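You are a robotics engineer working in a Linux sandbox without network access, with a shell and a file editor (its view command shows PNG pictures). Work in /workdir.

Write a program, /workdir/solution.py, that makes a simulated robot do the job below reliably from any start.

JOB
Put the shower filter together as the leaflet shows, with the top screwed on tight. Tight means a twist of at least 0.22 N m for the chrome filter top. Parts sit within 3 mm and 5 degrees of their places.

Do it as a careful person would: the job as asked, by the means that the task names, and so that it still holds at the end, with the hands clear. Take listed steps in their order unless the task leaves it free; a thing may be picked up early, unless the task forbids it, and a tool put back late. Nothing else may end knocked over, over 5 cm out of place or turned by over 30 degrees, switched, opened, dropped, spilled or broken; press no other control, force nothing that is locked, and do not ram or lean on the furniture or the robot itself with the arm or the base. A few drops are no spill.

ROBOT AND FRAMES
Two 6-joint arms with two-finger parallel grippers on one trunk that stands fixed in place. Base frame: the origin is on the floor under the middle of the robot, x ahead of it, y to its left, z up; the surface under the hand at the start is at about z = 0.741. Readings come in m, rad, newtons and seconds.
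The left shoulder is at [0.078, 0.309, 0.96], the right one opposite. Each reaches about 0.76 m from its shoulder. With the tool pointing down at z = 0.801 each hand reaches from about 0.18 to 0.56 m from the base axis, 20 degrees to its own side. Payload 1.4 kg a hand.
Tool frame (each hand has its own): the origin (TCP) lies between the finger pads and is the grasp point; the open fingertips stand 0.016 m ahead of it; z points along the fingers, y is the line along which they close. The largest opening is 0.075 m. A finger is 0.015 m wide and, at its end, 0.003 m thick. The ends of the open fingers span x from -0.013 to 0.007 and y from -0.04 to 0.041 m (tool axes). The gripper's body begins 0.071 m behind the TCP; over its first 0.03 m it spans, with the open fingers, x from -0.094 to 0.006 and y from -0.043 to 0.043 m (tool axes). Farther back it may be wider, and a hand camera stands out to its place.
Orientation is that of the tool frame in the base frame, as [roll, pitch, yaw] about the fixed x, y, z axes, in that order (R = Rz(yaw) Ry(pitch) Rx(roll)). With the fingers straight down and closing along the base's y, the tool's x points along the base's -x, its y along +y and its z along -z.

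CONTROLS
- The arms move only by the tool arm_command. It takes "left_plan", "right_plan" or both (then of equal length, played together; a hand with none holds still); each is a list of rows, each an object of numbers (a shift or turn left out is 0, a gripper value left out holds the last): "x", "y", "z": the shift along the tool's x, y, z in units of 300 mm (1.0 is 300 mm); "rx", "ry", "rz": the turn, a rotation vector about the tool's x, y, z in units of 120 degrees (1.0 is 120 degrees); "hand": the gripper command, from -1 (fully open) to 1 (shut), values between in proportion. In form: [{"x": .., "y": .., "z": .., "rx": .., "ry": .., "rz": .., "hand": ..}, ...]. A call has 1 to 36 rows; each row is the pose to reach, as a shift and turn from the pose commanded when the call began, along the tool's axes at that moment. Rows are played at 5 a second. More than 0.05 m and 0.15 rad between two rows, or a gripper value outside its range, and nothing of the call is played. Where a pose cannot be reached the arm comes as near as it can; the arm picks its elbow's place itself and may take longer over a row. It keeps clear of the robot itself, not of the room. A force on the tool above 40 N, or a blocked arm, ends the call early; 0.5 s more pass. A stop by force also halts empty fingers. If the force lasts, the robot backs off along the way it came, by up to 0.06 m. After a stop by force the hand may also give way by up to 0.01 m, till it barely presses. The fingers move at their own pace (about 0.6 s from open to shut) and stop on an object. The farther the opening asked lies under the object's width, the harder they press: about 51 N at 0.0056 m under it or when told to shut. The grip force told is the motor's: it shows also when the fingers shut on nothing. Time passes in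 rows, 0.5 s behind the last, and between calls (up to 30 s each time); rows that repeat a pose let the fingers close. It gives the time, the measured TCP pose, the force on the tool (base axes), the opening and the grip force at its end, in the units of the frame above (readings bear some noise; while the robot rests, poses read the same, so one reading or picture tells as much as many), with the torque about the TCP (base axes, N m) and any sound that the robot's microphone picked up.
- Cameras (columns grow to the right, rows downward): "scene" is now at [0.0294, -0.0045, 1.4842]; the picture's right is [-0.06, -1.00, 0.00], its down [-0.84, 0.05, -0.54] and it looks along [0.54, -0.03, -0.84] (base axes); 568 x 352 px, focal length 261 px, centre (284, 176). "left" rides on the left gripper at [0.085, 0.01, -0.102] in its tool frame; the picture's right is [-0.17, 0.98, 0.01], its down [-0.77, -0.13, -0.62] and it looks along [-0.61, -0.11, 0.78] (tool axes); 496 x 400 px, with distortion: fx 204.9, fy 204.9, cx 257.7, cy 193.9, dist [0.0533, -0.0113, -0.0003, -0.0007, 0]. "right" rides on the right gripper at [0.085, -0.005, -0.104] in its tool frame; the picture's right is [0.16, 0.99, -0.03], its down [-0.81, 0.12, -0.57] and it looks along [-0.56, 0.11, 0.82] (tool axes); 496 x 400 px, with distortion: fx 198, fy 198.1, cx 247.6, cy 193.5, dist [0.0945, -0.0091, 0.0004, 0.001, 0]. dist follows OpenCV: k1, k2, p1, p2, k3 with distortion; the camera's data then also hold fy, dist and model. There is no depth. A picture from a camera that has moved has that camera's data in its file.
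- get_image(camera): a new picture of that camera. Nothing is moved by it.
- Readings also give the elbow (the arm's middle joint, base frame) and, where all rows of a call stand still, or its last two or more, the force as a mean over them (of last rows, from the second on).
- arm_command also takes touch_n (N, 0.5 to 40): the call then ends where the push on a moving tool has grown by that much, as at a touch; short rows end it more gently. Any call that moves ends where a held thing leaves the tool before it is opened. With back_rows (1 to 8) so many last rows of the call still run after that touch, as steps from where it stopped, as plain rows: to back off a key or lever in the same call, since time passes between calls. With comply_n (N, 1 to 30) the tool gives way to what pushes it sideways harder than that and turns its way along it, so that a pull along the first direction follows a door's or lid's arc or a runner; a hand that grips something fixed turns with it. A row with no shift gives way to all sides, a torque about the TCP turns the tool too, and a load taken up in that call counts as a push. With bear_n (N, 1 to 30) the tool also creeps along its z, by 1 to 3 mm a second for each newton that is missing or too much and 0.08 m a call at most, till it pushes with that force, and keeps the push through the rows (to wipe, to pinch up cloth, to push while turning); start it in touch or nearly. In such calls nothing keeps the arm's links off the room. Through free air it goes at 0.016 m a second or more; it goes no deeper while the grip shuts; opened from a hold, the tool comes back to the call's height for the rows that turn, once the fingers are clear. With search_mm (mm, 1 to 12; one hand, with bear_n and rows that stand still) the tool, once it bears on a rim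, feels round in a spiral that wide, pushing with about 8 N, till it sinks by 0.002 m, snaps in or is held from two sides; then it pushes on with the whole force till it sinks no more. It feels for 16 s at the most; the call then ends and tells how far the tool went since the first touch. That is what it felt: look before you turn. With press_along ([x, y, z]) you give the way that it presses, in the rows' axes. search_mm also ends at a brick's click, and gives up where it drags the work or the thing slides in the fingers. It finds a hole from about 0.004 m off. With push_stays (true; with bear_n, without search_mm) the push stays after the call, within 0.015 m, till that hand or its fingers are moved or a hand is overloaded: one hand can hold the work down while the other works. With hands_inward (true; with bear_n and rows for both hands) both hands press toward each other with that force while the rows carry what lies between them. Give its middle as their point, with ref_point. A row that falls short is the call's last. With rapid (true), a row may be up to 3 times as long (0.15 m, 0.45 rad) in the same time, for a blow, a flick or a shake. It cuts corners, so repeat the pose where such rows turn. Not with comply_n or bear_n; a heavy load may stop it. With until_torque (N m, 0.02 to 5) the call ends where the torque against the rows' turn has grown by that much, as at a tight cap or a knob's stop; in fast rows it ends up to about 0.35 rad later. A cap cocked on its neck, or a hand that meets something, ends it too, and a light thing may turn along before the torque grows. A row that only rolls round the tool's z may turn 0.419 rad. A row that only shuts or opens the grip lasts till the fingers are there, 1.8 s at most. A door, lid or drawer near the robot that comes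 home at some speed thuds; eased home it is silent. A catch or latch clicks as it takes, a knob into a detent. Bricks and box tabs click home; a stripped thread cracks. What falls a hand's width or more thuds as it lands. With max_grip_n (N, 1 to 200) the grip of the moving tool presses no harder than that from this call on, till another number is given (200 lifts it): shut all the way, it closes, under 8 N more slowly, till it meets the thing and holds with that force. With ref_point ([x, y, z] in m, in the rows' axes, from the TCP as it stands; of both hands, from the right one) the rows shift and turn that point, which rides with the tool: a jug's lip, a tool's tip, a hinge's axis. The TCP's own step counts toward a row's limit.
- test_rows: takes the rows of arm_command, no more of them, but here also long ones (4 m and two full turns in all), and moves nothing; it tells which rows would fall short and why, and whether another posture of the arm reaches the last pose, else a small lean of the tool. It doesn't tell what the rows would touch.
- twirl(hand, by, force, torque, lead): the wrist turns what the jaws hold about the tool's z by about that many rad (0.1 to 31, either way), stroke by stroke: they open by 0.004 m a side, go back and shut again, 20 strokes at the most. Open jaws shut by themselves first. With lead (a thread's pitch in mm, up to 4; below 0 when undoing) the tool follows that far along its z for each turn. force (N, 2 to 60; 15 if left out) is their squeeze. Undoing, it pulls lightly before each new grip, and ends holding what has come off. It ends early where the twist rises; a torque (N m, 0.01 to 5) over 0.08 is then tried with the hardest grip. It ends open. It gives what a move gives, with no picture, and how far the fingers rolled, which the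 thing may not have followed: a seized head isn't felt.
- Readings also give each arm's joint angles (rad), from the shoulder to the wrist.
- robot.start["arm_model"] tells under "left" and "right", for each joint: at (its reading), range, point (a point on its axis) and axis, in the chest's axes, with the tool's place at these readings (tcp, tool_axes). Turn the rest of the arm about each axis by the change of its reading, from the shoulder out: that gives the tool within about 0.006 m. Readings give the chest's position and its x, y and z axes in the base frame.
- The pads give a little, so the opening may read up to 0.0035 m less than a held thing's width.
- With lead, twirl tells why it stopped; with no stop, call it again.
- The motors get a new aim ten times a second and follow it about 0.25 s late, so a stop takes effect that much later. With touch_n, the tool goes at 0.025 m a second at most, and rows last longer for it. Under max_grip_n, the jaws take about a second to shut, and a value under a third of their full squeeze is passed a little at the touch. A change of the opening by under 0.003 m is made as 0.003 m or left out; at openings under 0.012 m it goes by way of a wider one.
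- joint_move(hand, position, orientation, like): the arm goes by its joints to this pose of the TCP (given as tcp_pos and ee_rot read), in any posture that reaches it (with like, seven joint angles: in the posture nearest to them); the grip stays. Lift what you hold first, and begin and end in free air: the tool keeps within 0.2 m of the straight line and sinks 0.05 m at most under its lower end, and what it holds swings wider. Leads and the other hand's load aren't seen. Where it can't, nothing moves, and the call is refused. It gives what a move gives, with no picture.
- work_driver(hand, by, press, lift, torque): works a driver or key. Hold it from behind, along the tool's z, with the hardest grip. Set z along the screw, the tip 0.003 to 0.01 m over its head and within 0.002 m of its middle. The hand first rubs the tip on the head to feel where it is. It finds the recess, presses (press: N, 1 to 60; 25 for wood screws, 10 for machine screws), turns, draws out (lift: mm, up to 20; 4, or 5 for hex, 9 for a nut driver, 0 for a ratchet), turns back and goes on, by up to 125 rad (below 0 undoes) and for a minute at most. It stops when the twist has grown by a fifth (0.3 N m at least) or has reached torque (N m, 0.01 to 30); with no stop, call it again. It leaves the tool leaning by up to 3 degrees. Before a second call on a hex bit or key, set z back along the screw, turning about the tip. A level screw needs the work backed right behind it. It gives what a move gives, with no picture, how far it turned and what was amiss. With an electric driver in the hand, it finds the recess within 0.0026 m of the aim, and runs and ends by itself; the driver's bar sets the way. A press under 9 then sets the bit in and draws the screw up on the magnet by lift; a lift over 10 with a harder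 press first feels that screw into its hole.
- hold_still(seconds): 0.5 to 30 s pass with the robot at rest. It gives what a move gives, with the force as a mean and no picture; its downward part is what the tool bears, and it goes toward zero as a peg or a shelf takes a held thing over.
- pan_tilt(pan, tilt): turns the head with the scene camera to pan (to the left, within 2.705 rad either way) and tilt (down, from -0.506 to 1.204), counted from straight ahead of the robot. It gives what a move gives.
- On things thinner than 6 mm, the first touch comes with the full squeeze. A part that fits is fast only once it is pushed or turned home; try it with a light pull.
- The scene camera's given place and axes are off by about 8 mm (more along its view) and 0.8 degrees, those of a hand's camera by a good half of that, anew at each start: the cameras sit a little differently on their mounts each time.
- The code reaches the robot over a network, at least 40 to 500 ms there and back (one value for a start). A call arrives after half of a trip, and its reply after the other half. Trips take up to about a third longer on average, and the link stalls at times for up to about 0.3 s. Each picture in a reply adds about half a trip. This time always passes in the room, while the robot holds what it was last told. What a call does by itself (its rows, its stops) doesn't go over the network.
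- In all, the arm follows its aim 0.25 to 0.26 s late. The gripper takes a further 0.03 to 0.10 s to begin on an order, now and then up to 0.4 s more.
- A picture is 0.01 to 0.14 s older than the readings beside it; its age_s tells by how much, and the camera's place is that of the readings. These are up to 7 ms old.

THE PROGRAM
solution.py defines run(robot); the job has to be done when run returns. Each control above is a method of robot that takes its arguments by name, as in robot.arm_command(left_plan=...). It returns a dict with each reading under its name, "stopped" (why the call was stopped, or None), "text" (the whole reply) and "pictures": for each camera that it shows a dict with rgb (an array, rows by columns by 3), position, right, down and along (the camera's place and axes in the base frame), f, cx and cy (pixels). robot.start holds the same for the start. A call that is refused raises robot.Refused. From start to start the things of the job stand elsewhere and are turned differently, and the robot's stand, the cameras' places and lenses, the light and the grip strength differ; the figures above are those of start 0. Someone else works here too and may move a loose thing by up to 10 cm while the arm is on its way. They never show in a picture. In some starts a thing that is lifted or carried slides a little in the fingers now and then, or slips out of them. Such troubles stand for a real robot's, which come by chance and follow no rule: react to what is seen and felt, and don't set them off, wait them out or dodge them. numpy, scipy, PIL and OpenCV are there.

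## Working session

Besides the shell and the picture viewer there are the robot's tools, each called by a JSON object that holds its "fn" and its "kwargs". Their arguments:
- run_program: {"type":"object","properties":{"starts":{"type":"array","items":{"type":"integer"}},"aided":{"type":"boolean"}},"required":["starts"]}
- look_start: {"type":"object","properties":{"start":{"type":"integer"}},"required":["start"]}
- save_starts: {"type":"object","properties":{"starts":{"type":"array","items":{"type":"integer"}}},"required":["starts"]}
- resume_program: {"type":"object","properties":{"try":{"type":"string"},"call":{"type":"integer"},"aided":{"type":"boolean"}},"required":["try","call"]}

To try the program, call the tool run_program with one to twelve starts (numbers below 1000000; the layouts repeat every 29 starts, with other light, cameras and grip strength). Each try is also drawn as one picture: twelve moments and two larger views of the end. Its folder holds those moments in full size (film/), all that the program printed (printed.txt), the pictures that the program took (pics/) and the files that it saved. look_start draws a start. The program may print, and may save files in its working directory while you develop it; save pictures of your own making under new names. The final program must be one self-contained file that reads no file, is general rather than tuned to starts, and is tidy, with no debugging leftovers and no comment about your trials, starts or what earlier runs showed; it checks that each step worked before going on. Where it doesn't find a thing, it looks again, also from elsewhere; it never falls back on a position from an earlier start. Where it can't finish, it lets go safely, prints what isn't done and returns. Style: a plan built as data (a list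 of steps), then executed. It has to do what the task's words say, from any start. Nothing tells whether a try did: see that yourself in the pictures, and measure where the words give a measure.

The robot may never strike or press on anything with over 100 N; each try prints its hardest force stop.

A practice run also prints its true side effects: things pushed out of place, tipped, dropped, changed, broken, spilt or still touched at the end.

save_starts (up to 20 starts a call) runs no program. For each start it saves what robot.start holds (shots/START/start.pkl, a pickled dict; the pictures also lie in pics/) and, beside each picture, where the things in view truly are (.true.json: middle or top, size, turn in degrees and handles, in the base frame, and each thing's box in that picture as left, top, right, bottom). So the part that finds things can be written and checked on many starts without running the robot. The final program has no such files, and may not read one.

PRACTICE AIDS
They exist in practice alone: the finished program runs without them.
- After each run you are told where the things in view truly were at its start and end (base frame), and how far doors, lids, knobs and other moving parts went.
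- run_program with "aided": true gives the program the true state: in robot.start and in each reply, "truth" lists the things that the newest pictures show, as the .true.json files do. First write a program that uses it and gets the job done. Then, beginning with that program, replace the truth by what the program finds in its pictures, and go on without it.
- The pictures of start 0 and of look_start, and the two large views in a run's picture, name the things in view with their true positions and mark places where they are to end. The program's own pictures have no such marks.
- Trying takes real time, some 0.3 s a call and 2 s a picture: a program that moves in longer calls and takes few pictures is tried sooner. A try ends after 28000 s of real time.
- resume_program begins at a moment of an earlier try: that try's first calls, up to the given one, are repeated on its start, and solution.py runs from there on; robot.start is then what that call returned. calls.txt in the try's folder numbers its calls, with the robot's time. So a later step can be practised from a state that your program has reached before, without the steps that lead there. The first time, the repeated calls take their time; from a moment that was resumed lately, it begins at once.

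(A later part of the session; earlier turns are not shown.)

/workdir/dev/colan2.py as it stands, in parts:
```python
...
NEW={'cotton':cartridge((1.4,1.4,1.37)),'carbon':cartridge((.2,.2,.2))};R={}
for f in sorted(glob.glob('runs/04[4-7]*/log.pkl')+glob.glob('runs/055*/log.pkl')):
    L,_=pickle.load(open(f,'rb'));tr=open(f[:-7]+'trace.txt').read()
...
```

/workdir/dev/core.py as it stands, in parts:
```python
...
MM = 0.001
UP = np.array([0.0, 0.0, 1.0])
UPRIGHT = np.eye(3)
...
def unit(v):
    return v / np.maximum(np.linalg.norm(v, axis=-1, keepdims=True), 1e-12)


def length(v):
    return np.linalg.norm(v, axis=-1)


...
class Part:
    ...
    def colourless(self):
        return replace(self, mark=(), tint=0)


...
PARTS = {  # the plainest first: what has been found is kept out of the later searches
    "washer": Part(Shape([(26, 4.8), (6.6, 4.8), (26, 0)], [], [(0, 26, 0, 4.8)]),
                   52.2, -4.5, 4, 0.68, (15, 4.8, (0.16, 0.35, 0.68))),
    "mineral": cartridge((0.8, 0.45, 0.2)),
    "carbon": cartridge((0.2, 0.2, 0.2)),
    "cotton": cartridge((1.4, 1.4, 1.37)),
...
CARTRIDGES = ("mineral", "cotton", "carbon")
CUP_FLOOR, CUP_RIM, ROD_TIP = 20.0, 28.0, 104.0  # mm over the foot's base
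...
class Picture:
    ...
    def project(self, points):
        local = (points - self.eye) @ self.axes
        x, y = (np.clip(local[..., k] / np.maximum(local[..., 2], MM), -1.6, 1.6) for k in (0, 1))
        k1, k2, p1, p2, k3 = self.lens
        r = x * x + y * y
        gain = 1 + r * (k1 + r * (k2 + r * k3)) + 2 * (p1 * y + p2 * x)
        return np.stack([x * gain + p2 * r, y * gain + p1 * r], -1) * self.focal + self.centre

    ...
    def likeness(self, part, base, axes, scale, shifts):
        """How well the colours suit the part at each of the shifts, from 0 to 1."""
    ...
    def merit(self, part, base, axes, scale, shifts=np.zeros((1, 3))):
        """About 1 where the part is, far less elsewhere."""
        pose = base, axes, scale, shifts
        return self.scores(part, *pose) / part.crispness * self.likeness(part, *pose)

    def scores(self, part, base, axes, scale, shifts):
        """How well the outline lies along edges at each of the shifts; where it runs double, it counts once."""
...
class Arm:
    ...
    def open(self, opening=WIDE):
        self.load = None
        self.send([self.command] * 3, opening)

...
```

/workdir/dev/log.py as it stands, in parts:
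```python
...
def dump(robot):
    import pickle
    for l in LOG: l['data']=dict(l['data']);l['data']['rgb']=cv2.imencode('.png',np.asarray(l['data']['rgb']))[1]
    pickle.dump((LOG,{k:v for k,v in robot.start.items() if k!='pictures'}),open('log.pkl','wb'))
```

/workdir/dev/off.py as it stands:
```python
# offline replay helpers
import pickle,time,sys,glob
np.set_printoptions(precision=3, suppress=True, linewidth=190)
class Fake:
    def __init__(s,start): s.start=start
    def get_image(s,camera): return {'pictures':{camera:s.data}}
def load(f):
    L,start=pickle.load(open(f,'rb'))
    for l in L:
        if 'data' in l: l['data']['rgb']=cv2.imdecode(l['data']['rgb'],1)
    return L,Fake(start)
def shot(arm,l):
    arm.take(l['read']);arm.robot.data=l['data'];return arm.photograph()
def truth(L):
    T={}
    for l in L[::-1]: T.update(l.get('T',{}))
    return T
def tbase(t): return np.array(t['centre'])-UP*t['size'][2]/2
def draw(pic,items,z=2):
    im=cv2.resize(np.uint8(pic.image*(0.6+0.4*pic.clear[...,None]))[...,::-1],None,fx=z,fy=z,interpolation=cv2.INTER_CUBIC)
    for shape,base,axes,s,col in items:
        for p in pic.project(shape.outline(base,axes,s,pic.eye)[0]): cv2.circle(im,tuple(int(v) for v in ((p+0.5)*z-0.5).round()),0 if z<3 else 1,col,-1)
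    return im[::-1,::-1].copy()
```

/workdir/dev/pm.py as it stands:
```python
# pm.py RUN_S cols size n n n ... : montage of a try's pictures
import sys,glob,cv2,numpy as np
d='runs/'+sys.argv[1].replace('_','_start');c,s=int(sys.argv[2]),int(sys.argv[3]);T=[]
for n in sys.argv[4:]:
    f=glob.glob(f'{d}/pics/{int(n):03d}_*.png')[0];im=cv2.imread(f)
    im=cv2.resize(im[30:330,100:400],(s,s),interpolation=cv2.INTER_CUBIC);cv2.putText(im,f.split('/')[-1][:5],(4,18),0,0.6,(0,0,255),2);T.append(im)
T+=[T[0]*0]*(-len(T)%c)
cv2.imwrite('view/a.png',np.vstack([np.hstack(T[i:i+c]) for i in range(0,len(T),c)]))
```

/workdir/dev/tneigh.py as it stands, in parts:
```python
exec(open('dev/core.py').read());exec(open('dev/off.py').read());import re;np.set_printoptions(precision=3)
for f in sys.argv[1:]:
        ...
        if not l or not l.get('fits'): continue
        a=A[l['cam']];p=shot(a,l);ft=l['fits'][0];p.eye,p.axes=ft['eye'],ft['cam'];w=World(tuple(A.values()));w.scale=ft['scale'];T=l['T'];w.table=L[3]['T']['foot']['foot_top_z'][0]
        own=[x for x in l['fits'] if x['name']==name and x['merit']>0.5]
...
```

```bash
cd /workdir && for s in 2030 2037 2033; do echo $s; ls runs/056_start$s/pics | grep png | sed 's/.png//; s/ight//; s/eft//; s/cene/CENE/' | tr '\n' ' ' | cut -c100-1100; echo; done
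```

```text
2030
NE 037_r 039_r 044_r 050_r 053_r 062_r 066_sCENE 068_r 071_r 075_r 080_r 082_r 086_r 087_l 089_r 091_l 093_r 094_l 096_r 097_l 100_r 101_l 103_r 104_l 106_r 107_l 119_r 122_sCENE 124_l 126_l 131_l 136_l 140_l 141_r 143_l 144_r 146_l 147_r 150_l 151_r 153_l 154_r 166_l 169_sCENE 171_l 173_l 180_l 185_l 189_l 190_r 192_l 193_r 195_l 196_r 198_l 199_r 202_l 203_r 205_l 206_r 217_l 219_sCENE 221_l 225_l 227_l 237_l 239_l 243_l 249_l 252_l 253_r 256_l 257_r 259_l 260_r 268_l 271_sCENE 273_r 276_r 282_r 288_r 291_r 292_l 294_r 295_l 297_r 298_l 300_r 301_l 303_r 304_l 315_r 317_sCENE 319_r 322_r 327_r 332_r 336_r 337_l 339_r 340_l 342_r 343_l 345_r 346_l 352_r 355_r 358_r 377_r 380_r 399_r 402_r 421_r 424_r 443_r 446_r 464_r 468_r 486_r 489_r 502_r 504_sCENE 507_r 510_r 518_r 521_l 523_l 545_r 553_r 555_r 

2037
39_l 041_l 044_sCENE 047_l 050_l 055_l 061_l 064_l 073_l 076_sCENE 078_r 081_r 087_r 092_r 094_r 098_r 099_l 101_r 102_l 105_r 106_l 108_r 109_l 112_r 113_l 115_r 116_l 118_r 119_l 131_r 133_sCENE 135_l 137_l 147_l 151_l 155_l 161_l 164_l 165_r 168_l 169_r 171_l 172_r 174_l 175_r 177_l 178_r 180_l 182_r 184_l 185_r 187_l 188_r 190_l 191_r 203_l 206_sCENE 208_l 210_l 214_l 220_l 223_l 224_r 226_l 227_r 230_l 231_r 233_l 234_r 236_l 237_r 248_l 250_sCENE 252_l 255_l 259_l 265_l 268_l 269_r 271_l 272_r 274_l 275_r 277_l 278_r 281_l 282_r 284_l 285_r 293_l 296_sCENE 298_r 300_r 306_r 312_r 315_r 316_l 318_r 319_l 321_r 322_l 324_r 325_l 327_r 328_l 339_r 341_sCENE 343_r 347_r 350_r 356_r 362_r 365_r 366_l 368_r 369_l 371_r 372_l 374_r 375_l 377_r 378_l 381_r 382_l 384_r 385_l 387_r 388_l 390_r 391_l 397_r 399_r 403_r 424_r 427_r 448_r 451_r 469_r 473_r 491_r 494_r 513_r 516_r 537_r 540_r 554_r 556_sCENE 559_r 562_r 570_r 574_l 577_l 595_r 603_r 605_r 

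2033
40_l 043_l 047_r 049_r 052_r 054_sCENE 057_l 060_l 065_l 071_l 073_l 083_l 085_sCENE 087_r 089_r 096_r 101_r 103_r 107_r 108_l 110_r 111_l 113_r 114_l 116_r 117_l 120_r 121_l 132_r 135_sCENE 137_l 140_l 145_l 150_l 154_l 155_r 157_l 158_r 160_l 161_r 164_l 165_r 167_l 168_r 181_l 184_sCENE 186_l 189_l 193_l 199_l 202_l 203_r 205_l 206_r 209_l 210_r 221_l 223_sCENE 225_l 228_l 232_l 238_l 241_l 242_r 244_l 245_r 247_l 248_r 250_l 251_r 254_l 255_r 257_l 258_r 260_l 261_r 263_l 264_r 273_l 275_sCENE 277_r 280_r 284_r 289_r 293_r 294_l 296_r 297_l 299_r 300_l 302_r 303_l 305_r 306_l 308_r 309_l 312_r 313_l 323_r 325_sCENE 327_r 329_r 333_r 341_r 343_r 349_r 356_r 358_r 365_r 370_r 373_r 374_l 376_r 377_l 380_r 381_l 383_r 384_l 386_r 387_l 389_r 390_l 396_r 398_r 402_r 422_r 426_r 444_r 448_r 466_r 469_r 488_r 491_r 510_r 513_r 529_r 531_sCENE 534_r 537_r 547_r 550_l 552_l 567_r 575_r 577_r 
```

```bash
cd /workdir && export OMP_NUM_THREADS=1 && python3 dev/replay.py 056_2045 80 2>&1 | grep -v -E '^\s|Traceback|During|^$' | head; python3 dev/pm.py 056_2030 5 300 221 225 227 237 243; cp view/a.png view/b1.png; python3 dev/pm.py 056_2037 5 300 135 137 147 151 155; cp view/a.png view/b2.png;  python3 dev/pm.py 056_2033 5 300 329 333 343 349 365; python3 -c "
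import cv2,numpy as np
cv2.imwrite('view/a.png',np.vstack([cv2.imread(f'view/{n}.png') for n in ('b1','b2','a')]))"
```

```text
put in the washer: the top is no longer where it was
stop at 78 right
SystemExit: None
IndexError: list index out of range
```

View /workdir/view/a.png

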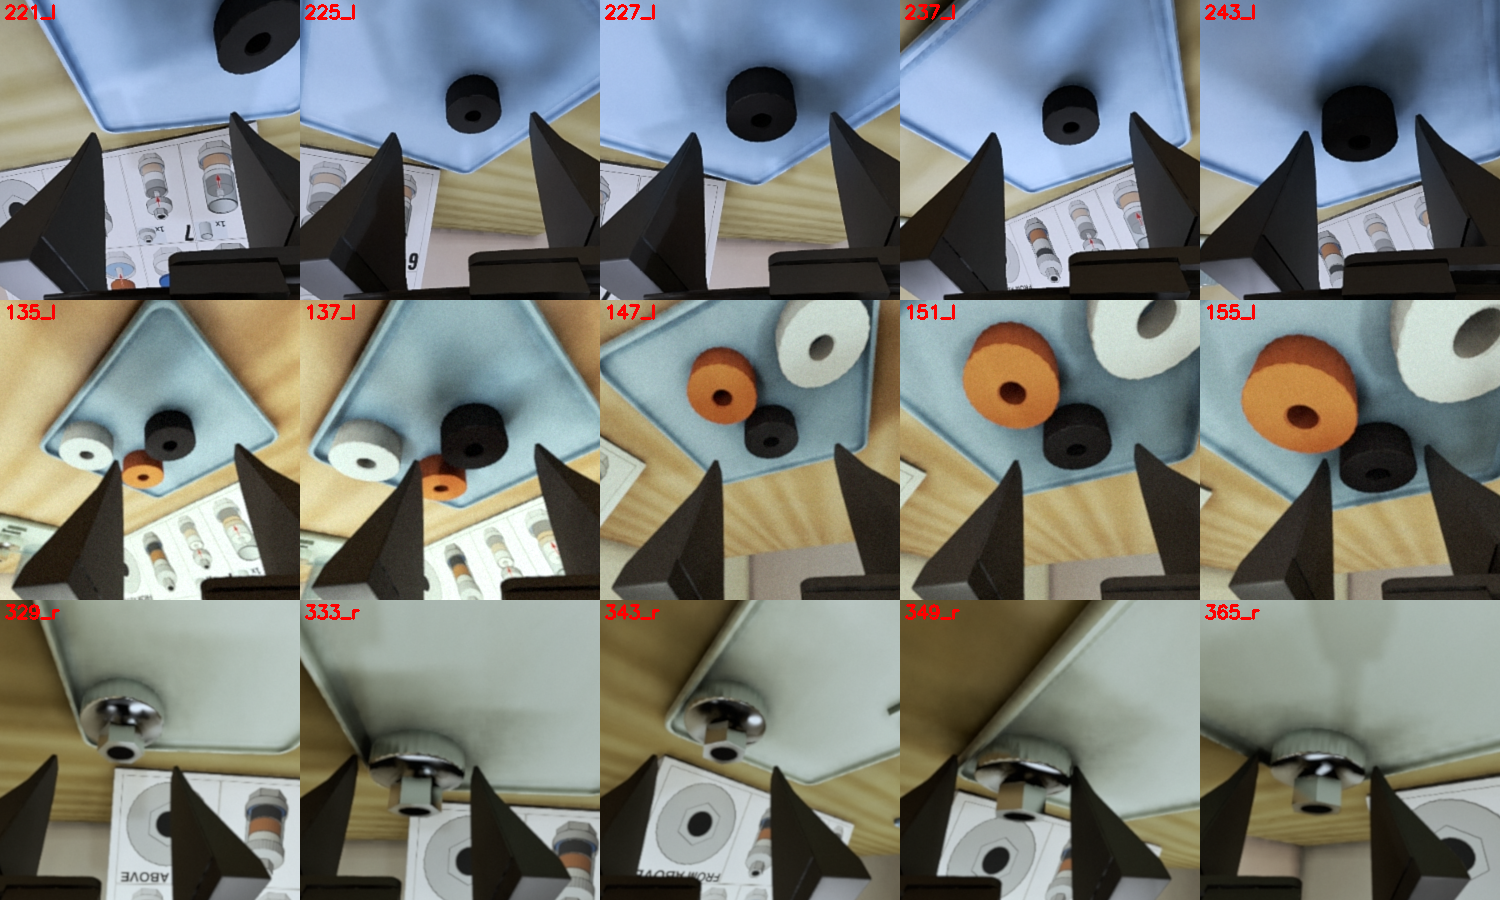

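{"fn": "run_program", "kwargs": {"starts": [2058,2045,2030,2037], "aided": true}}

```text
start 2058: the program ran to its end; ended at 1742 s after 682 calls; force stops 0; side effects: none; picture: runs/061_start2058/film.png
truly, at the start (base frame, m): chrome filter foot middle [0.496, -0.134, 0.792], turned 134.0 degrees; blue sealing washer middle [0.419, -0.253, 0.757], turned -65.0 degrees; mineral cartridge middle [0.604, 0.048, 0.758], turned -3.0 degrees; cotton cartridge middle [0.586, 0.118, 0.758], turned 16.0 degrees; carbon cartridge middle [0.494, 0.012, 0.758], turned -39.0 degrees; clear filter shell middle [0.504, -0.254, 0.78], turned -90.0 degrees; chrome filter top middle [0.52, -0.346, 0.765], turned 130.0 degrees; green filter tray middle [0.466, -0.306, 0.748], turned -91.0 degrees
truly, at the end (base frame, m): chrome filter foot middle [0.325, -0.001, 0.792], turned 160.0 degrees; clear filter shell middle [0.325, -0.002, 0.798], turned -48.0 degrees; chrome filter top middle [0.325, -0.001, 0.849], turned -176.0 degrees; green filter tray middle [0.466, -0.306, 0.748], turned -91.0 degrees
put in the washer: the washer won't go on in this grip
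put on the top: the top isn't in its place
put on the top: the top is no longer where it was
put on the top: the top is no longer where it was
put on the top: the top is no longer where it was
put on the top: the top is no longer where it was
put on the top: the top is no longer where it was
put on the top: the top is no longer where it was
put on the top: the top is nowhere to be seen
Not done: put on the top; run the top down its thread; tighten the top; stand the filter on the table; take the hands away

start 2045: the program ran to its end; ended at 1021 s after 537 calls; force stops 0; side effects: none; picture: runs/061_start2045/film.png
truly, at the start (base frame, m): chrome filter foot middle [0.456, -0.062, 0.79], turned 87.0 degrees; blue sealing washer middle [0.47, -0.205, 0.753], turned -109.0 degrees; cotton cartridge middle [0.534, 0.207, 0.754], turned 121.0 degrees; carbon cartridge middle [0.468, 0.112, 0.754], turned 112.0 degrees; mineral cartridge middle [0.564, 0.125, 0.754], turned 136.0 degrees; clear filter shell middle [0.551, -0.221, 0.777], turned -55.0 degrees; chrome filter top middle [0.504, -0.283, 0.762], turned 77.0 degrees; green filter tray middle [0.517, -0.251, 0.744], turned -89.0 degrees
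truly, at the end (base frame, m): chrome filter foot middle [0.323, 0.001, 0.79], turned -31.0 degrees; cotton cartridge middle [0.322, 0.001, 0.773], turned -43.0 degrees; carbon cartridge middle [0.322, 0.001, 0.794], turned -39.0 degrees; mineral cartridge middle [0.323, 0.001, 0.816], turned -20.0 degrees; clear filter shell middle [0.322, 0.001, 0.796], turned -144.0 degrees; chrome filter top middle [0.323, 0.001, 0.842], turned 111.0 degrees; green filter tray middle [0.517, -0.25, 0.744], turned -89.0 degrees; blue cartridge tray middle [0.535, 0.154, 0.744], turned -111.0 degrees
put in the washer: the top is no longer where it was
The filter is together and its top is tight.

start 2030: the program ran to its end; ended at 839 s after 504 calls; force stops 0; side effects: none; picture: runs/061_start2030/film.png
truly, at the start (base frame, m): chrome filter foot middle [0.483, -0.078, 0.792], turned -14.0 degrees; blue sealing washer middle [0.426, -0.225, 0.756], turned 79.0 degrees; mineral cartridge middle [0.532, 0.115, 0.757], turned 45.0 degrees; cotton cartridge middle [0.569, 0.185, 0.757], turned -63.0 degrees; carbon cartridge middle [0.591, 0.098, 0.757], turned -172.0 degrees; clear filter shell middle [0.531, -0.222, 0.779], turned 162.0 degrees; chrome filter top middle [0.423, -0.32, 0.765], turned -21.0 degrees; green filter tray middle [0.468, -0.271, 0.747], turned -90.0 degrees
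truly, at the end (base frame, m): chrome filter foot middle [0.323, -0.003, 0.792], turned -111.0 degrees; mineral cartridge middle [0.323, -0.003, 0.775], turned -100.0 degrees; cotton cartridge middle [0.323, -0.003, 0.796], turned 144.0 degrees; carbon cartridge middle [0.323, -0.003, 0.817], turned 43.0 degrees; clear filter shell middle [0.323, -0.003, 0.797], turned 83.0 degrees; chrome filter top middle [0.323, -0.003, 0.843], turned -34.0 degrees; green filter tray middle [0.468, -0.271, 0.747], turned -90.0 degrees
The filter is together and its top is tight.

start 2037: the program ran to its end; ended at 946 s after 506 calls; force stops 0; side effects: none; picture: runs/061_start2037/film.png
truly, at the start (base frame, m): chrome filter foot middle [0.466, 0.031, 0.799], turned 20.0 degrees; blue sealing washer middle [0.524, -0.093, 0.758], turned 81.0 degrees; carbon cartridge middle [0.554, 0.265, 0.76], turned -65.0 degrees; mineral cartridge middle [0.571, 0.207, 0.76], turned 34.0 degrees; cotton cartridge middle [0.503, 0.203, 0.76], turned -79.0 degrees; clear filter shell middle [0.598, -0.195, 0.784], turned -164.0 degrees; chrome filter top middle [0.519, -0.193, 0.769], turned 45.0 degrees
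truly, at the end (base frame, m): chrome filter foot middle [0.332, -0.003, 0.799], turned -111.0 degrees; carbon cartridge middle [0.332, -0.003, 0.78], turned 168.0 degrees; mineral cartridge middle [0.332, -0.003, 0.803], turned -120.0 degrees; cotton cartridge middle [0.332, -0.003, 0.827], turned 129.0 degrees; clear filter shell middle [0.332, -0.003, 0.804], turned 117.0 degrees; chrome filter top middle [0.332, -0.003, 0.855], turned -17.0 degrees; blue cartridge tray middle [0.559, 0.247, 0.749], turned -91.0 degrees
The filter is together and its top is tight.
```

```bash
cd /workdir && awk '/STEP put on the shell/,0' runs/061_start2058/trace.txt | grep -v reach | cut -c1-190 | head -75; ls runs/061_start2058/pics | grep png | sed 's/.png//; s/ight//; s/eft//; s/cene/CENE/' | tr '\n' ' ' | cut -c700-1400
```

```text
366 STEP put on the shell clock 653 real 884
368 lift shell
370 look r top113 she125 s0.970
373 look r she97 s0.970
379 look r she75 s0.970
382 shut 50.7 22.0
383 rise [-0.7 -0.6 20.7]
384 look r she56 she61 sta0 s0.970 L[6.9 0.5 32.] op50.7 t0.6/T0
386 align
388 gap she49 she51 sta148 sta138 see [3. -1.2 122.2] L[7.1 0.4 31.9] op50.7 t0.9/T2 est [1.8 -2.1 123.2] true [3. -1. 121.5] ft0
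391 gap sta133 sta126 see [-1.4 2. 93.8] L[7.1 0.4 31.9] op50.7 t0.5/T0 est [-1.2 0.9 93.4] true [-2. 2. 92.5] ft0
394 gap sta137 sta141 see [0.2 0.8 92.3] L[7.1 0.4 31.9] op50.7 t0.5/T0 est [0.3 -0.1 90.5] true [0. 1. 89.5] ft0
397 gap sta140 sta141 see [0.6 1.6 89.7] L[7.1 0.4 31.9] op50.7 t0.5/T0 est [0.6 0.8 90.] true [0. 1. 89.5] ft0
400 gap sta142 sta134 see [3. -0.7 90.9] L[7.1 0.4 31.9] op50.7 t0.5/T1 est [3.1 -1.5 90.2] true [2. -1. 89.5] ft0
403 gap sta137 sta141 see [-1.1 1.3 90.3] L[7.1 0.4 31.9] op50.7 t0.5/T0 est [-1. 1.1 90.2] true [-1. 2. 89.5] ft0
406 gap sta135 sta130 see [1.9 1.6 92.2] L[7.1 0.4 31.9] op50.7 t0.5/T0 est [1.8 1. 91.5] true [1. 1. 91.5] ft0
409 gap sta141 sta138 see [1.6 0.8 91.1] L[7.1 0.4 31.9] op50.7 t0.5/T0 est [1.5 0.2 90.5] true [1. 1. 89.5] ft0
412 gap sta145 sta123 see [0.8 -0. 92.3] L[7.1 0.4 31.9] op50.7 t0.5/T0 est [0.8 -0.8 92.5] true [0. 0. 92.5] ft0
415 gap sta125 sta128 see [0.9 0.2 76.9] L[7.1 0.4 31.9] op50.7 t0.5/T0 est [0.7 -0.2 77.3] true [0. 0. 76.5] ft0
415 threaded True
415 lower
422 inspect foot
425 look r sta124 s0.971
425 level shell 25.3 seat 24.8 she[0. 0. 24.] t0 y-48.0 foo[324. -1. 741.] t0 y160.0
425 STEP put on the top clock 748 real 1022
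427 lift top
429 look r top107 s0.971
432 look r top105 s0.971
438 look r top101 s0.971
441 shut 56.8 22.3
442 rise [-2.3 0.7 17.4]
443 look r top92 top94 sta0 s0.971 L[2. 0.5 19.6] op56.8 t1.4/T1
445 align
447 gap top84 top89 sta120 sta125 see [0.6 -4.4 120.4] L[1.8 0.4 19.7] op56.8 t1.0/T1 est [0.1 -4.7 119.9] true [1. -4. 119.] ft0
450 gap top93 top93 sta120 sta119 see [-1.7 2.3 103.9] L[1.7 0.3 19.8] op56.8 t0.3/T1 est [-2. 0.3 103.4] true [-2. 1. 103.] ft0
453 gap top94 top94 sta123 sta119 see [0. 0.6 107.2] L[1.7 0.3 19.8] op56.8 t0.5/T1 est [-0.1 -0.9 106.8] true [-1. 0. 107.] ft0
456 gap top97 top97 sta99 sta113 see [0.6 2.1 90.3] L[1.6 0.3 19.8] op56.8 t0.3/T1 est [0.3 0.1 91.2] true [0. 1. 91.] ft0
456 threaded True
456 lower
459 inspect foot
462 look r sta110 s0.972
462 level top None seat 92.0 top[0. 0. 90.] t0 y-176.0 foo[325. -1. 741.] t0 y160.0
462 SETBACK the top isn't in its place top[0. 0. 90.] t0 y-176.0
462 recover
464 inspect foot
466 look r sta110 s0.972
466 level top None seat 92.0 top[0. 0. 90.] t0 y-176.0 foo[325. -1. 741.] t0 y160.0
466 lift top
468 look r sta0 s0.972
470 look r s0.972
472 look r sta0 s0.972
472 ident top [526.9 -340.1] 3 m28 [523.8 -354.2 772.2] t122 T [325. -1. 849.] t0
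476 look r sta0 s0.972
478 look r s0.972
480 look r sta0 s0.972
480 ident top [540. -340.] 3 m30 [516.9 -343.3 789.2] t131 T [325. -1. 849.] t0
483 look l sta82 s0.972
485 look l sta46 s0.972
487 look l sta79 s0.972
487 ident top [370. 10.] 3 m28 [401.2 -8. 764.] t112 T [325. -1. 849.] t0
490 look r sta0 s0.972
492 look r sta0 s0.972
494 look r sta0 s0.972
494 ident top [600. -360.] 3 m37 [624.7 -317.6 778.8] t161 T [325. -1. 849.] t0
496 look r top10 s0.972
498 look r top12 s0.972
500 look r top47 s0.972
503 look l top19 s0.971
505 look l top28 s0.971
507 look l top18 s0.971
509 look l top16 s0.971
511 look l top7 s0.971
513 look l top23 s0.971
516 look r top50 s0.971
518 look r top7 s0.971
 258_l 269_r 271_sCENE 273_l 275_l 280_l 286_l 289_l 290_r 292_l 293_r 295_l 296_r 299_l 300_r 311_l 314_sCENE 316_l 318_l 322_l 327_l 331_l 332_r 334_l 335_r 337_l 338_r 340_l 341_r 343_l 344_r 346_l 347_r 349_l 350_r 353_l 354_r 356_l 357_r 359_l 360_r 369_l 372_sCENE 374_l 376_l 380_l 385_l 389_l 390_r 392_l 393_r 395_l 396_r 398_l 399_r 407_l 410_sCENE 412_r 415_r 421_r 426_r 429_r 430_l 433_r 434_l 436_r 437_l 439_r 440_l 442_r 443_l 445_r 446_l 448_r 449_l 451_r 452_l 454_r 455_l 457_r 458_l 469_r 471_sCENE 473_r 476_r 482_r 487_r 490_r 491_l 493_r 494_l 497_r 498_l 500_r 501_l 507_r 511_r 513_r 515_r 517_r 520_sCENE 522_r 524_r 526_r 529_l 532_l 534_l 537_r 539_r 541_r 544_r 546_r 548_
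```

```bash
cd /workdir && awk '/STEP put in the washer/,/STEP put on the first/' runs/061_start2058/trace.txt | grep -v reach | cut -c1-170
```

```text
53 STEP put in the washer clock 127 real 165
55 lift washer
57 look r was106 min77 car63 cot39 cot41 top0 top24 she24 she27 s0.976
60 look r was95 s0.977
66 look r was84 s0.977
69 shut 48.6 7.4
71 rise [2.5 0. 20.8]
72 look r was62 was62 s0.977 L[0. 0.7 10.7] op48.6 q0.959 t0.9/T0
74 align
76 gap was78 was79 foo111 foo113 see [-1.3 -2.9 127.2] L[-0. 0.7 10.8] op48.6 q0.959 t0.1/T1 est [-1.1 -2.5 128.3] true [0. -2. 126.5] ft0
79 gap was74 was74 foo116 foo116 see [-0.2 4.2 107.2] L[-0.1 0.7 10.8] op48.6 q0.959 t1.0/T1 est [0.7 3.1 107.9] true [0. 5. 106.5] ft0
82 gap was79 was80 foo116 foo117 see [-0.3 2. 106.4] L[-0.1 0.7 10.9] op48.6 q0.959 t1.0/T1 est [0.4 1.4 106.8] true [0. 3. 105.5] ft0
85 gap was78 was79 foo108 foo117 see [3. -1.8 108.1] L[-0.2 0.8 10.9] op48.6 q0.959 t1.1/T1 est [2.6 -2. 108.9] true [3. -1. 107.5] ft0
88 gap was74 was75 foo113 foo118 see [-0.1 1.9 107.9] L[-0.2 0.8 10.9] op48.6 q0.959 t1.0/T2 est [0.1 1.7 108.2] true [0. 3. 106.5] ft0
91 gap was81 was81 foo112 foo116 see [1. -0.2 106.2] L[-0.3 0.8 10.9] op48.6 q0.959 t0.6/T2 est [1.1 -0.6 106.6] true [1. 0. 105.5] ft0
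94 gap was80 was80 foo110 foo116 see [1.2 -1.1 108.] L[-0.3 0.8 10.9] op48.6 q0.959 t0.5/T2 est [1.2 -1.4 108.5] true [1. 0. 107.5] ft0
97 gap was79 was79 foo102 foo117 see [1.5 1.6 106.6] L[-0.3 0.8 10.9] op48.6 q0.959 t0.7/T2 est [0.8 1.4 107.3] true [1. 3. 105.5] ft0
100 gap was79 was79 foo109 foo117 see [0.6 0.2 106.2] L[-0.3 0.8 10.9] op48.6 q0.959 t0.6/T2 est [0.2 0.3 106.9] true [0. 1. 105.5] ft0
103 gap was0 was73 foo113 foo116 see [0.9 1.4 104.4] L[4.6 0.8 12.5] op49.6 q0.959 t36.9/T25 est [-1.1 -2.3 96.] true [1. 1. 98.5] ft0
104 rise [-1.7 -0.5 37.3]
104 align
106 gap was69 was76 foo110 foo113 see [0.7 0. 141.4] L[4.6 0.8 12.5] op49.3 q0.959 t36.7/T25 est [-2. -2.5 133.3] true [1. 0. 135.5] ft0
109 gap was63 was71 foo111 foo116 see [-3.7 -4. 108.3] L[4.6 0.8 12.5] op49.3 q0.959 t6.6/T7 est [-2.5 -3.3 98.] true [-2. -1. 103.5] ft0
112 gap was64 was70 foo107 foo120 see [-1.3 -1.5 110.4] L[4.6 0.8 12.5] op49.3 q0.959 t6.6/T7 est [-0.2 -1.1 100.3] true [0. 1. 105.5] ft0
115 gap was64 was64 foo110 foo118 see [-0.5 -1.7 110.] L[4.5 0.8 12.4] op49.3 q0.959 t6.8/T7 est [1.3 -0.9 99.8] true [1. 1. 105.5] ft0
118 gap was66 was67 foo117 foo121 see [1.1 -0.7 111.9] L[4.5 0.8 12.4] op49.3 q0.959 t6.6/T7 est [2.7 0.4 102.2] true [3. 2. 107.5] ft0
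121 gap was63 was65 foo114 foo121 see [0.9 0.7 110.3] L[4.6 0.8 12.4] op49.3 q0.959 t6.7/T7 est [2.2 1.2 100.2] true [2. 3. 105.5] ft0
124 gap was62 was67 foo111 foo118 see [0.6 0.3 109.] L[4.5 0.8 12.4] op49.3 q0.959 t6.7/T7 est [1.9 0.9 98.9] true [2. 3. 104.5] ft0
127 gap was35 was43 foo92 foo119 see [4.2 4.4 103.2] L[4.5 0.8 12.4] op49.3 q0.959 t3.5/T19 est [9. 8.1 97.8] true [7. 8. 104.5] ft6
128 rise [-0.2 1.1 37.8]
128 align
130 gap was29 was29 foo115 see [9.9 8.5 142.8] L[4.5 0.8 12.4] op49.3 q0.959 t2.9/T19 est [9.5 12.4 136.] true [12. 11. 140.5] ft0
133 gap was38 was41 foo121 foo116 see [-1.6 -2.2 111.9] L[4.5 0.8 12.4] op49.3 q0.959 t6.6/T22 est [1.8 1.3 104.6] true [2. 2. 109.5] ft0
136 gap was39 was42 foo121 foo115 see [0.6 0.2 109.5] L[4.5 0.8 12.4] op49.3 q0.959 t6.8/T22 est [3. 2.4 103.6] true [4. 4. 108.5] ft0
139 gap was36 was42 foo121 foo115 see [2.4 2.1 103.] L[4.5 0.8 12.4] op49.3 q0.959 t4.5/T21 est [8. 7.8 96.4] true [7. 8. 102.5] ft3
140 rise [-0.2 0.6 37.3]
140 align
142 gap was28 was29 foo120 see [6.2 6.1 141.6] L[4.5 0.8 12.4] op49.3 q0.959 t4.3/T21 est [7.8 10.6 134.4] true [8. 10. 139.5] ft0
145 gap was28 was41 foo123 foo117 see [-1.4 0.3 109.] L[4.5 0.8 12.4] op49.3 q0.959 t6.9/T23 est [1.9 4. 102.] true [2. 5. 107.5] ft0
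148 gap was41 was42 foo119 foo119 see [-0.3 0.5 110.3] L[4.5 0.8 12.4] op49.3 q0.959 t6.8/T23 est [3.4 4.5 103.8] true [3. 6. 109.5] ft0
151 gap was36 was37 foo120 foo119 see [0.3 1.8 109.5] L[4.5 0.8 12.4] op49.3 q0.959 t6.8/T23 est [3.6 4.9 102.7] true [3. 6. 108.5] ft0
154 gap was37 was37 foo119 foo116 see [1.8 0.7 109.1] L[4.5 0.8 12.4] op49.3 q0.959 t6.8/T23 est [4.9 4.3 102.9] true [5. 6. 108.5] ft0
157 gap was33 was36 foo117 foo117 see [1.3 -1.1 110.8] L[4.5 0.8 12.4] op49.3 q0.959 t6.8/T23 est [4.2 2.3 104.2] true [4. 3. 109.5] ft0
160 gap was36 was37 foo123 foo120 see [-0.2 0.2 111.4] L[4.5 0.8 12.4] op49.3 q0.959 t6.7/T23 est [3.3 3.6 104.3] true [3. 5. 109.5] ft0
163 gap was40 was41 foo124 foo118 see [1. 0.9 110.] L[4.5 0.8 12.4] op49.3 q0.959 t6.8/T23 est [3.3 3.2 103.5] true [3. 4. 109.5] ft0
166 gap was37 was37 foo123 foo119 see [-0.2 0.7 109.3] L[4.5 0.8 12.4] op49.3 q0.959 t6.8/T23 est [2.8 3.9 102.5] true [3. 5. 108.5] ft0
169 gap was32 was39 foo120 foo113 see [4. 2.8 102.4] L[4.5 0.8 12.4] op49.3 q0.959 t5.1/T22 est [7.6 7. 95.] true [8. 8. 100.5] ft0
170 rise [-0.5 0.2 36.1]
170 put
173 look r was38 was61 s0.972 L[4.5 0.8 12.4] op49.3 q0.959 t6.6/T23
177 SETBACK the washer won't go on in this grip was[4. -110. 23.] t23 y-44.0
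177 recover
179 inspect foot
181 look r sta105 s0.972
181 level washer None seat 20.0 was[0. -113. 0.] t0 y-41.0 foo[323. 0. 741.] t0 y160.0
181 lift washer
183 look r min1 car114 cot96 foo138 top133 she106 s0.971
185 look r min0 car0 cot0 foo125 she119 s0.971
187 look r min103 car112 cot101 foo160 top0 s0.971
187 ident washer [325. -110.] 3 m110 [322.7 -109.9 745.3] t2 T [323. -113. 744.] t0
189 look r was108 min17 min24 car0 car23 cot0 cot30 top0 top25 she13 s0.971
191 look r was105 s0.971
197 look r was100 s0.971
200 shut 49.0 6.6
202 rise [1.3 1. 21.7]
203 look r was85 was92 s0.971 L[3.6 0.7 16.3] op49.0 q0.974 t0.9/T1
205 align
207 gap was87 was90 foo132 foo131 see [-1.3 -1.2 129.7] L[3.6 0.7 16.4] op49.0 q0.974 t0.8/T0 est [-2. -0.7 129.5] true [-1. -2. 128.5] ft0
210 gap was90 was90 foo134 foo137 see [-0.6 2. 107.3] L[3.5 0.7 16.4] op49.0 q0.974 t1.0/T1 est [-0.5 1.5 107.4] true [0. 2. 106.5] ft0
213 gap was93 was93 foo134 foo138 see [-1.4 1.3 107.5] L[3.5 0.7 16.5] op49.0 q0.974 t0.8/T1 est [-1.7 1.2 107.7] true [-2. 2. 106.5] ft0
216 gap was92 was92 foo128 foo134 see [-0. 2. 106.4] L[3.5 0.7 16.5] op49.0 q0.974 t1.0/T1 est [0.3 1.2 106.3] true [1. 1. 105.5] ft0
219 gap was91 was91 foo141 foo134 see [3.4 0.6 105.5] L[3.5 0.7 16.5] op49.0 q0.974 t0.9/T1 est [3.2 1. 105.8] true [4. 1. 104.5] ft0
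222 gap was91 was91 foo142 foo136 see [0.1 0.5 107.2] L[3.4 0.7 16.5] op49.0 q0.974 t1.0/T1 est [0.2 -0.2 107.6] true [0. 0. 106.5] ft0
225 gap was77 was81 foo135 foo126 see [0.2 -1.3 89.7] L[3.1 0.8 16.6] op50.0 q0.974 t1.2/T1 est [0.3 -0.2 89.7] true [0. -1. 88.5] ft0
225 threaded True
225 lower
232 inspect foot
235 look r sta137 s0.970
235 level washer 19.5 seat 20.0 was[0. -1. 19.] t0 y-61.0 foo[323. 0. 741.] t0 y160.0
235 STEP put on the first cartridge clock 416 real 574
```

```bash
cd /workdir && export OMP_NUM_THREADS=1 && cat > dev/tlevel.py <<'E'
# level_seen offline: outline score and colour likeness for each logged check
exec(open('dev/core.py').read());exec(open('dev/off.py').read());import re;np.set_printoptions(precision=2);R={};T=[];OUT=[]
for f in sorted(glob.glob('runs/04[4-7]*/log.pkl')+glob.glob('runs/055*/log.pkl')+glob.glob('runs/06*/log.pkl')):
    L,_=pickle.load(open(f,'rb'));tr=open(f[:-7]+'trace.txt').read()
    lv={int(m[1]):(m[2],m[3],float(m[4])) for m in re.finditer(r'(\d+) level (\w+) ([\w.]+) seat ([\d.]+)',tr)}
    for l in L:
        if l['n'] not in lv: continue
        n,got,seat=lv[l['n']];ft=[ft for ft in l['fits'] if ft['name']=='stack'][0];t,tf=l['T'][n],l['T']['foot'];on=length(np.subtract(t['centre'],tf['centre'])[:2])<0.01
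        OUT.append((f[5:-8],l['n'],n,got,seat,on,ft,dict(l['data']),l['read'],l['cam'],(t['foot_top_z'][0]-tf['foot_top_z'][0])/ft['scale']*1000))
        l['data']['rgb']=cv2.imdecode(l['data']['rgb'],1);p=Picture(l['data']);p.eye,p.axes,p.white=ft['eye'],ft['cam'],ft['white']
        sh=np.arange(-8,ROD_TIP+1-seat,.5)[:,None]*UP*ft['scale']*MM;b=ft['base']+seat*ft['scale']*MM*ft['axes'][:,2]
        s=p.scores(PARTS[n],b,ft['axes'],ft['scale'],sh)/PARTS[n].crispness;k=p.likeness(PARTS[n],b,ft['axes'],ft['scale'],sh)
        R.setdefault((n,on),[]).append([s.max(),k[s.argmax()],(s*k).max()])
        if on and (s*k).max()<0.55 or on and got=='None':
            print(f[5:-8],l['n'],n,got,np.array(R[n,on][-1]),p.white)
            if n=='top': c=p.project(b);T.append(cv2.resize(cv2.getRectSubPix(l['data']['rgb'],(200,200),tuple(map(float,c)))[...,::-1],None,fx=2,fy=2))
pickle.dump(OUT,open('dev/levels.pkl','wb'))
for k,r in R.items(): print(k,len(r),'rows: outline, colour, both');print(np.percentile(r,[0,5,50,100],axis=0).T)
T=T[-3:];cv2.imwrite('view/a.png',np.hstack(T))
E
python3 dev/tlevel.py
```

```text
044_start18 106 washer 19.5 [0.55 0.95 0.52] [221.25 206.04 218.37]
044_start28 105 washer 20.0 [0.53 0.95 0.51] [208.69 198.6  182.84]
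045_start0 104 washer 24.0 [0.54 0.97 0.52] [208.61 196.14 190.09]
045_start1 96 washer 23.5 [0.57 0.95 0.55] [204.93 197.01 189.21]
045_start18 118 washer 20.0 [0.56 0.95 0.53] [221.09 206.03 218.31]
046_start2 94 washer 24.5 [0.59 0.92 0.55] [254.6  245.51 215.69]
046_start2 231 cotton 68.4 [0.56 0.96 0.53] [254.55 216.11 198.67]
046_start3 105 washer 23.0 [0.53 0.9  0.48] [231.05 232.99 208.65]
046_start7 96 washer 20.0 [0.55 0.98 0.53] [195.   194.83 179.61]
047_start10 100 washer 23.5 [0.55 0.93 0.51] [213.45 204.28 176.27]
047_start11 89 washer 19.5 [0.55 0.94 0.54] [205.68 194.74 183.86]
047_start14 104 washer 23.5 [0.57 0.97 0.55] [190.59 175.31 155.97]
055_start1018 123 washer 23.5 [0.58 0.9  0.52] [195.49 170.49 164.48]
055_start1043 107 washer 19.5 [0.55 0.98 0.54] [229.17 210.54 193.55]
061_start2045 114 washer 23.5 [0.58 0.94 0.55] [202.26 189.   189.85]
061_start2058 235 washer 19.5 [0.52 0.93 0.49] [249.82 244.88 225.25]
061_start2058 462 top None [0.87 1.   0.87] [249.82 244.88 225.25]
061_start2058 466 top None [0.85 1.   0.85] [249.82 244.88 225.25]
061_start2058 526 top None [0.96 1.   0.96] [249.82 244.88 225.25]
061_start2058 556 top None [0.86 1.   0.86] [249.82 244.88 225.25]
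061_start2058 590 top None [0.9 1.  0.9] [249.82 244.88 225.25]
061_start2058 605 top None [0.74 1.   0.74] [249.82 244.88 225.25]
061_start2058 638 top None [0.69 1.   0.69] [249.82 244.88 225.25]
('washer', np.True_) 36 rows: outline, colour, both
[[0.52 0.53 0.58 0.67]
 [0.9  0.92 0.97 1.  ]
 [0.48 0.51 0.56 0.66]]
('mineral', np.True_) 34 rows: outline, colour, both
[[0.74 0.74 0.81 0.92]
 [0.88 0.9  1.   1.  ]
 [0.7  0.73 0.79 0.92]]
('cotton', np.True_) 34 rows: outline, colour, both
[[0.56 0.67 0.85 0.93]
 [0.9  0.9  0.98 1.  ]
 [0.53 0.6  0.83 0.93]]
('carbon', np.True_) 34 rows: outline, colour, both
[[0.66 0.67 0.83 0.96]
 [0.93 0.97 1.   1.  ]
 [0.65 0.67 0.82 0.96]]
('shell', np.True_) 34 rows: outline, colour, both
[[0.88 0.88 1.19 1.52]
 [0.44 0.53 0.73 0.88]
 [0.56 0.62 0.85 1.13]]
('top', np.True_) 97 rows: outline, colour, both
[[0.69 0.72 0.88 1.07]
 [0.98 1.   1.   1.  ]
 [0.69 0.72 0.88 1.07]]
('mineral', np.False_) 2 rows: outline, colour, both
[[0.14 0.15 0.2  0.26]
 [0.37 0.39 0.54 0.7 ]
 [0.05 0.06 0.12 0.18]]
('washer', np.False_) 1 rows: outline, colour, both
[[0.33 0.33 0.33 0.33]
 [0.   0.   0.   0.  ]
 [0.   0.   0.   0.  ]]
```

View /workdir/view/a.png

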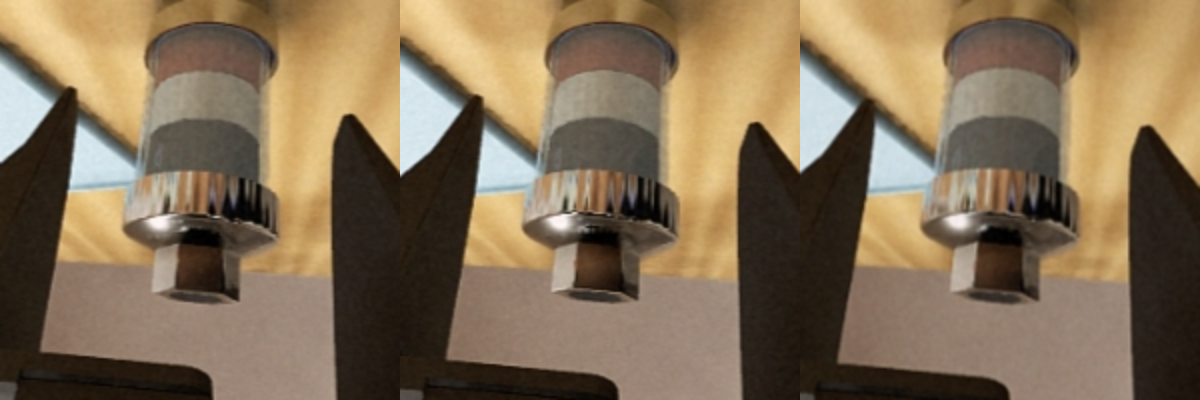

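```bash
cd /workdir && export OMP_NUM_THREADS=1 && cat > dev/tlevel2.py <<'E'
exec(open('dev/core.py').read());exec(open('dev/off.py').read());np.set_printoptions(precision=2);H={};A={}
NEXT={'shell':['top'],'washer':CARTRIDGES}
for tag,k,n,got,seat,on,ft,data,read,cam,true in pickle.load(open('dev/levels.pkl','rb')):
    if not on: continue
    data['rgb']=cv2.imdecode(data['rgb'],1);p=Picture(data);p.eye,p.axes,p.white=ft['eye'],ft['cam'],ft['white'];s=ft['scale']
    b=ft['base']+seat*s*MM*UP
    if PARTS[n].mark:
        m=b+PARTS[n].mark[1]*MM*UP;H.setdefault(n,[]).append([(p.eye-m)[2]*1000,unit(p.eye-m)[2]])
        if n=='top' and ((p.eye-m)[2]>0.022 or got=='None'):
            sh=np.arange(-8,13,.5)[:,None]*UP*s*MM;print(tag,k,got,'eye over face %.1f'%((p.eye-m)[2]*1000),'outline %.2f'%p.merit(PARTS[n].colourless(),b,UPRIGHT,s,sh).max(),'with colour %.2f'%p.merit(PARTS[n],b-5*MM*UP,UPRIGHT,s,sh+5*MM*UP).max())
    nx=NEXT.get(n,[] if n=='top' else ['shell'] if seat>60 else [c for c in CARTRIDGES if c!=n])
    for x in nx:
        st={'top':92,'shell':24.8}.get(x,seat+PARTS[n].shape.height);sh=np.arange(-8,ROD_TIP+1-st,.5)[:,None]*UP*s*MM
        A.setdefault(x,[]).append(p.merit(PARTS[x].colourless() if x=='top' else PARTS[x],ft['base']+st*s*MM*UP,UPRIGHT,s,sh).max())
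for n,h in H.items(): print(n,'eye over face, sine',np.percentile(h,[0,50,100],axis=0).T.ravel())
for n,h in A.items(): print('absent',n,len(h),np.percentile(h,[0,50,90,100]))
E
python3 dev/tlevel2.py
```

```text
044_start19 312 90.5 eye over face 28.2 outline 1.02 with colour 1.02
044_start19 438 86.0 eye over face 27.1 outline 1.00 with colour 1.00
044_start19 485 85.5 eye over face 23.2 outline 0.92 with colour 0.92
044_start20 304 92.0 eye over face 27.0 outline 0.95 with colour 0.95
044_start20 455 86.0 eye over face 27.4 outline 0.86 with colour 0.87
044_start20 501 86.0 eye over face 25.5 outline 0.95 with colour 0.96
044_start25 508 86.5 eye over face 23.1 outline 0.70 with colour 0.71
044_start27 313 91.0 eye over face 26.1 outline 0.90 with colour 0.91
044_start27 459 86.0 eye over face 27.1 outline 0.93 with colour 0.94
044_start27 514 86.5 eye over face 24.1 outline 0.91 with colour 0.91
045_start0 478 85.5 eye over face 22.8 outline 0.98 with colour 0.99
045_start0 574 85.5 eye over face 49.1 outline 0.97 with colour 0.94
045_start1 307 92.0 eye over face 22.2 outline 0.85 with colour 0.86
045_start28 336 92.0 eye over face 25.2 outline 0.89 with colour 0.91
045_start28 500 85.5 eye over face 23.2 outline 1.00 with colour 1.00
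046_start2 316 91.5 eye over face 25.6 outline 0.94 with colour 0.95
046_start2 463 86.0 eye over face 25.5 outline 0.78 with colour 0.80
046_start3 338 92.0 eye over face 28.5 outline 0.84 with colour 0.84
046_start3 463 86.0 eye over face 22.3 outline 0.83 with colour 0.84
046_start4 326 91.0 eye over face 28.6 outline 0.88 with colour 0.88
046_start4 473 85.5 eye over face 27.5 outline 0.86 with colour 0.88
046_start5 337 91.0 eye over face 23.7 outline 0.89 with colour 0.89
046_start6 314 91.5 eye over face 23.0 outline 0.97 with colour 0.99
046_start6 479 85.5 eye over face 22.7 outline 0.99 with colour 1.01
046_start8 347 91.0 eye over face 24.1 outline 0.79 with colour 0.80
046_start8 600 86.0 eye over face 22.4 outline 0.66 with colour 0.67
046_start9 399 90.5 eye over face 30.0 outline 0.82 with colour 0.82
046_start9 526 85.5 eye over face 27.8 outline 0.82 with colour 0.83
047_start10 315 92.0 eye over face 29.8 outline 1.05 with colour 1.06
047_start10 481 86.0 eye over face 28.7 outline 1.06 with colour 1.07
047_start12 328 91.5 eye over face 26.4 outline 0.80 with colour 0.81
047_start12 474 86.0 eye over face 26.7 outline 0.90 with colour 0.91
047_start13 331 90.5 eye over face 27.4 outline 0.85 with colour 0.86
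047_start13 457 86.0 eye over face 25.9 outline 0.81 with colour 0.82
047_start13 546 86.0 eye over face 53.5 outline 1.02 with colour 1.03
047_start14 536 86.5 eye over face 41.3 outline 0.87 with colour 0.86
047_start15 310 92.5 eye over face 23.8 outline 0.90 with colour 0.91
047_start15 480 86.0 eye over face 24.1 outline 0.91 with colour 0.93
047_start15 566 85.5 eye over face 53.6 outline 0.81 with colour 0.80
047_start16 306 92.0 eye over face 22.8 outline 0.79 with colour 0.80
047_start17 312 90.0 eye over face 29.7 outline 0.90 with colour 0.90
047_start17 436 86.5 eye over face 28.4 outline 0.98 with colour 0.99
047_start17 567 86.5 eye over face 25.4 outline 0.97 with colour 0.97
055_start1027 329 91.5 eye over face 24.0 outline 0.88 with colour 0.89
061_start2030 307 91.5 eye over face 26.9 outline 0.78 with colour 0.77
061_start2030 450 86.0 eye over face 28.7 outline 0.81 with colour 0.82
061_start2030 503 85.5 eye over face 24.8 outline 0.77 with colour 0.77
061_start2058 462 None eye over face 25.5 outline 0.90 with colour 0.91
061_start2058 466 None eye over face 23.1 outline 0.81 with colour 0.81
061_start2058 526 None eye over face 22.6 outline 0.96 with colour 0.97
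061_start2058 556 None eye over face 26.6 outline 0.90 with colour 0.90
061_start2058 590 None eye over face 23.7 outline 0.84 with colour 0.84
061_start2058 605 None eye over face 25.8 outline 0.83 with colour 0.83
061_start2058 638 None eye over face 25.5 outline 0.84 with colour 0.84
washer eye over face, sine [118.03 127.82 131.46   0.53   0.57   0.59]
mineral eye over face, sine [ 53.88  83.7  108.59   0.28   0.41   0.53]
cotton eye over face, sine [ 53.82  79.08 107.6    0.28   0.39   0.52]
carbon eye over face, sine [ 52.22  85.1  111.     0.27   0.41   0.52]
top eye over face, sine [ 7.73 22.76 53.56  0.04  0.12  0.3 ]
absent mineral 78 [0.01 0.09 0.15 0.32]
absent cotton 83 [0.04 0.14 0.24 0.28]
absent carbon 83 [0.01 0.04 0.1  0.14]
absent shell 34 [0.16 0.24 0.3  0.36]
absent top 34 [0.19 0.31 0.41 0.46]
```

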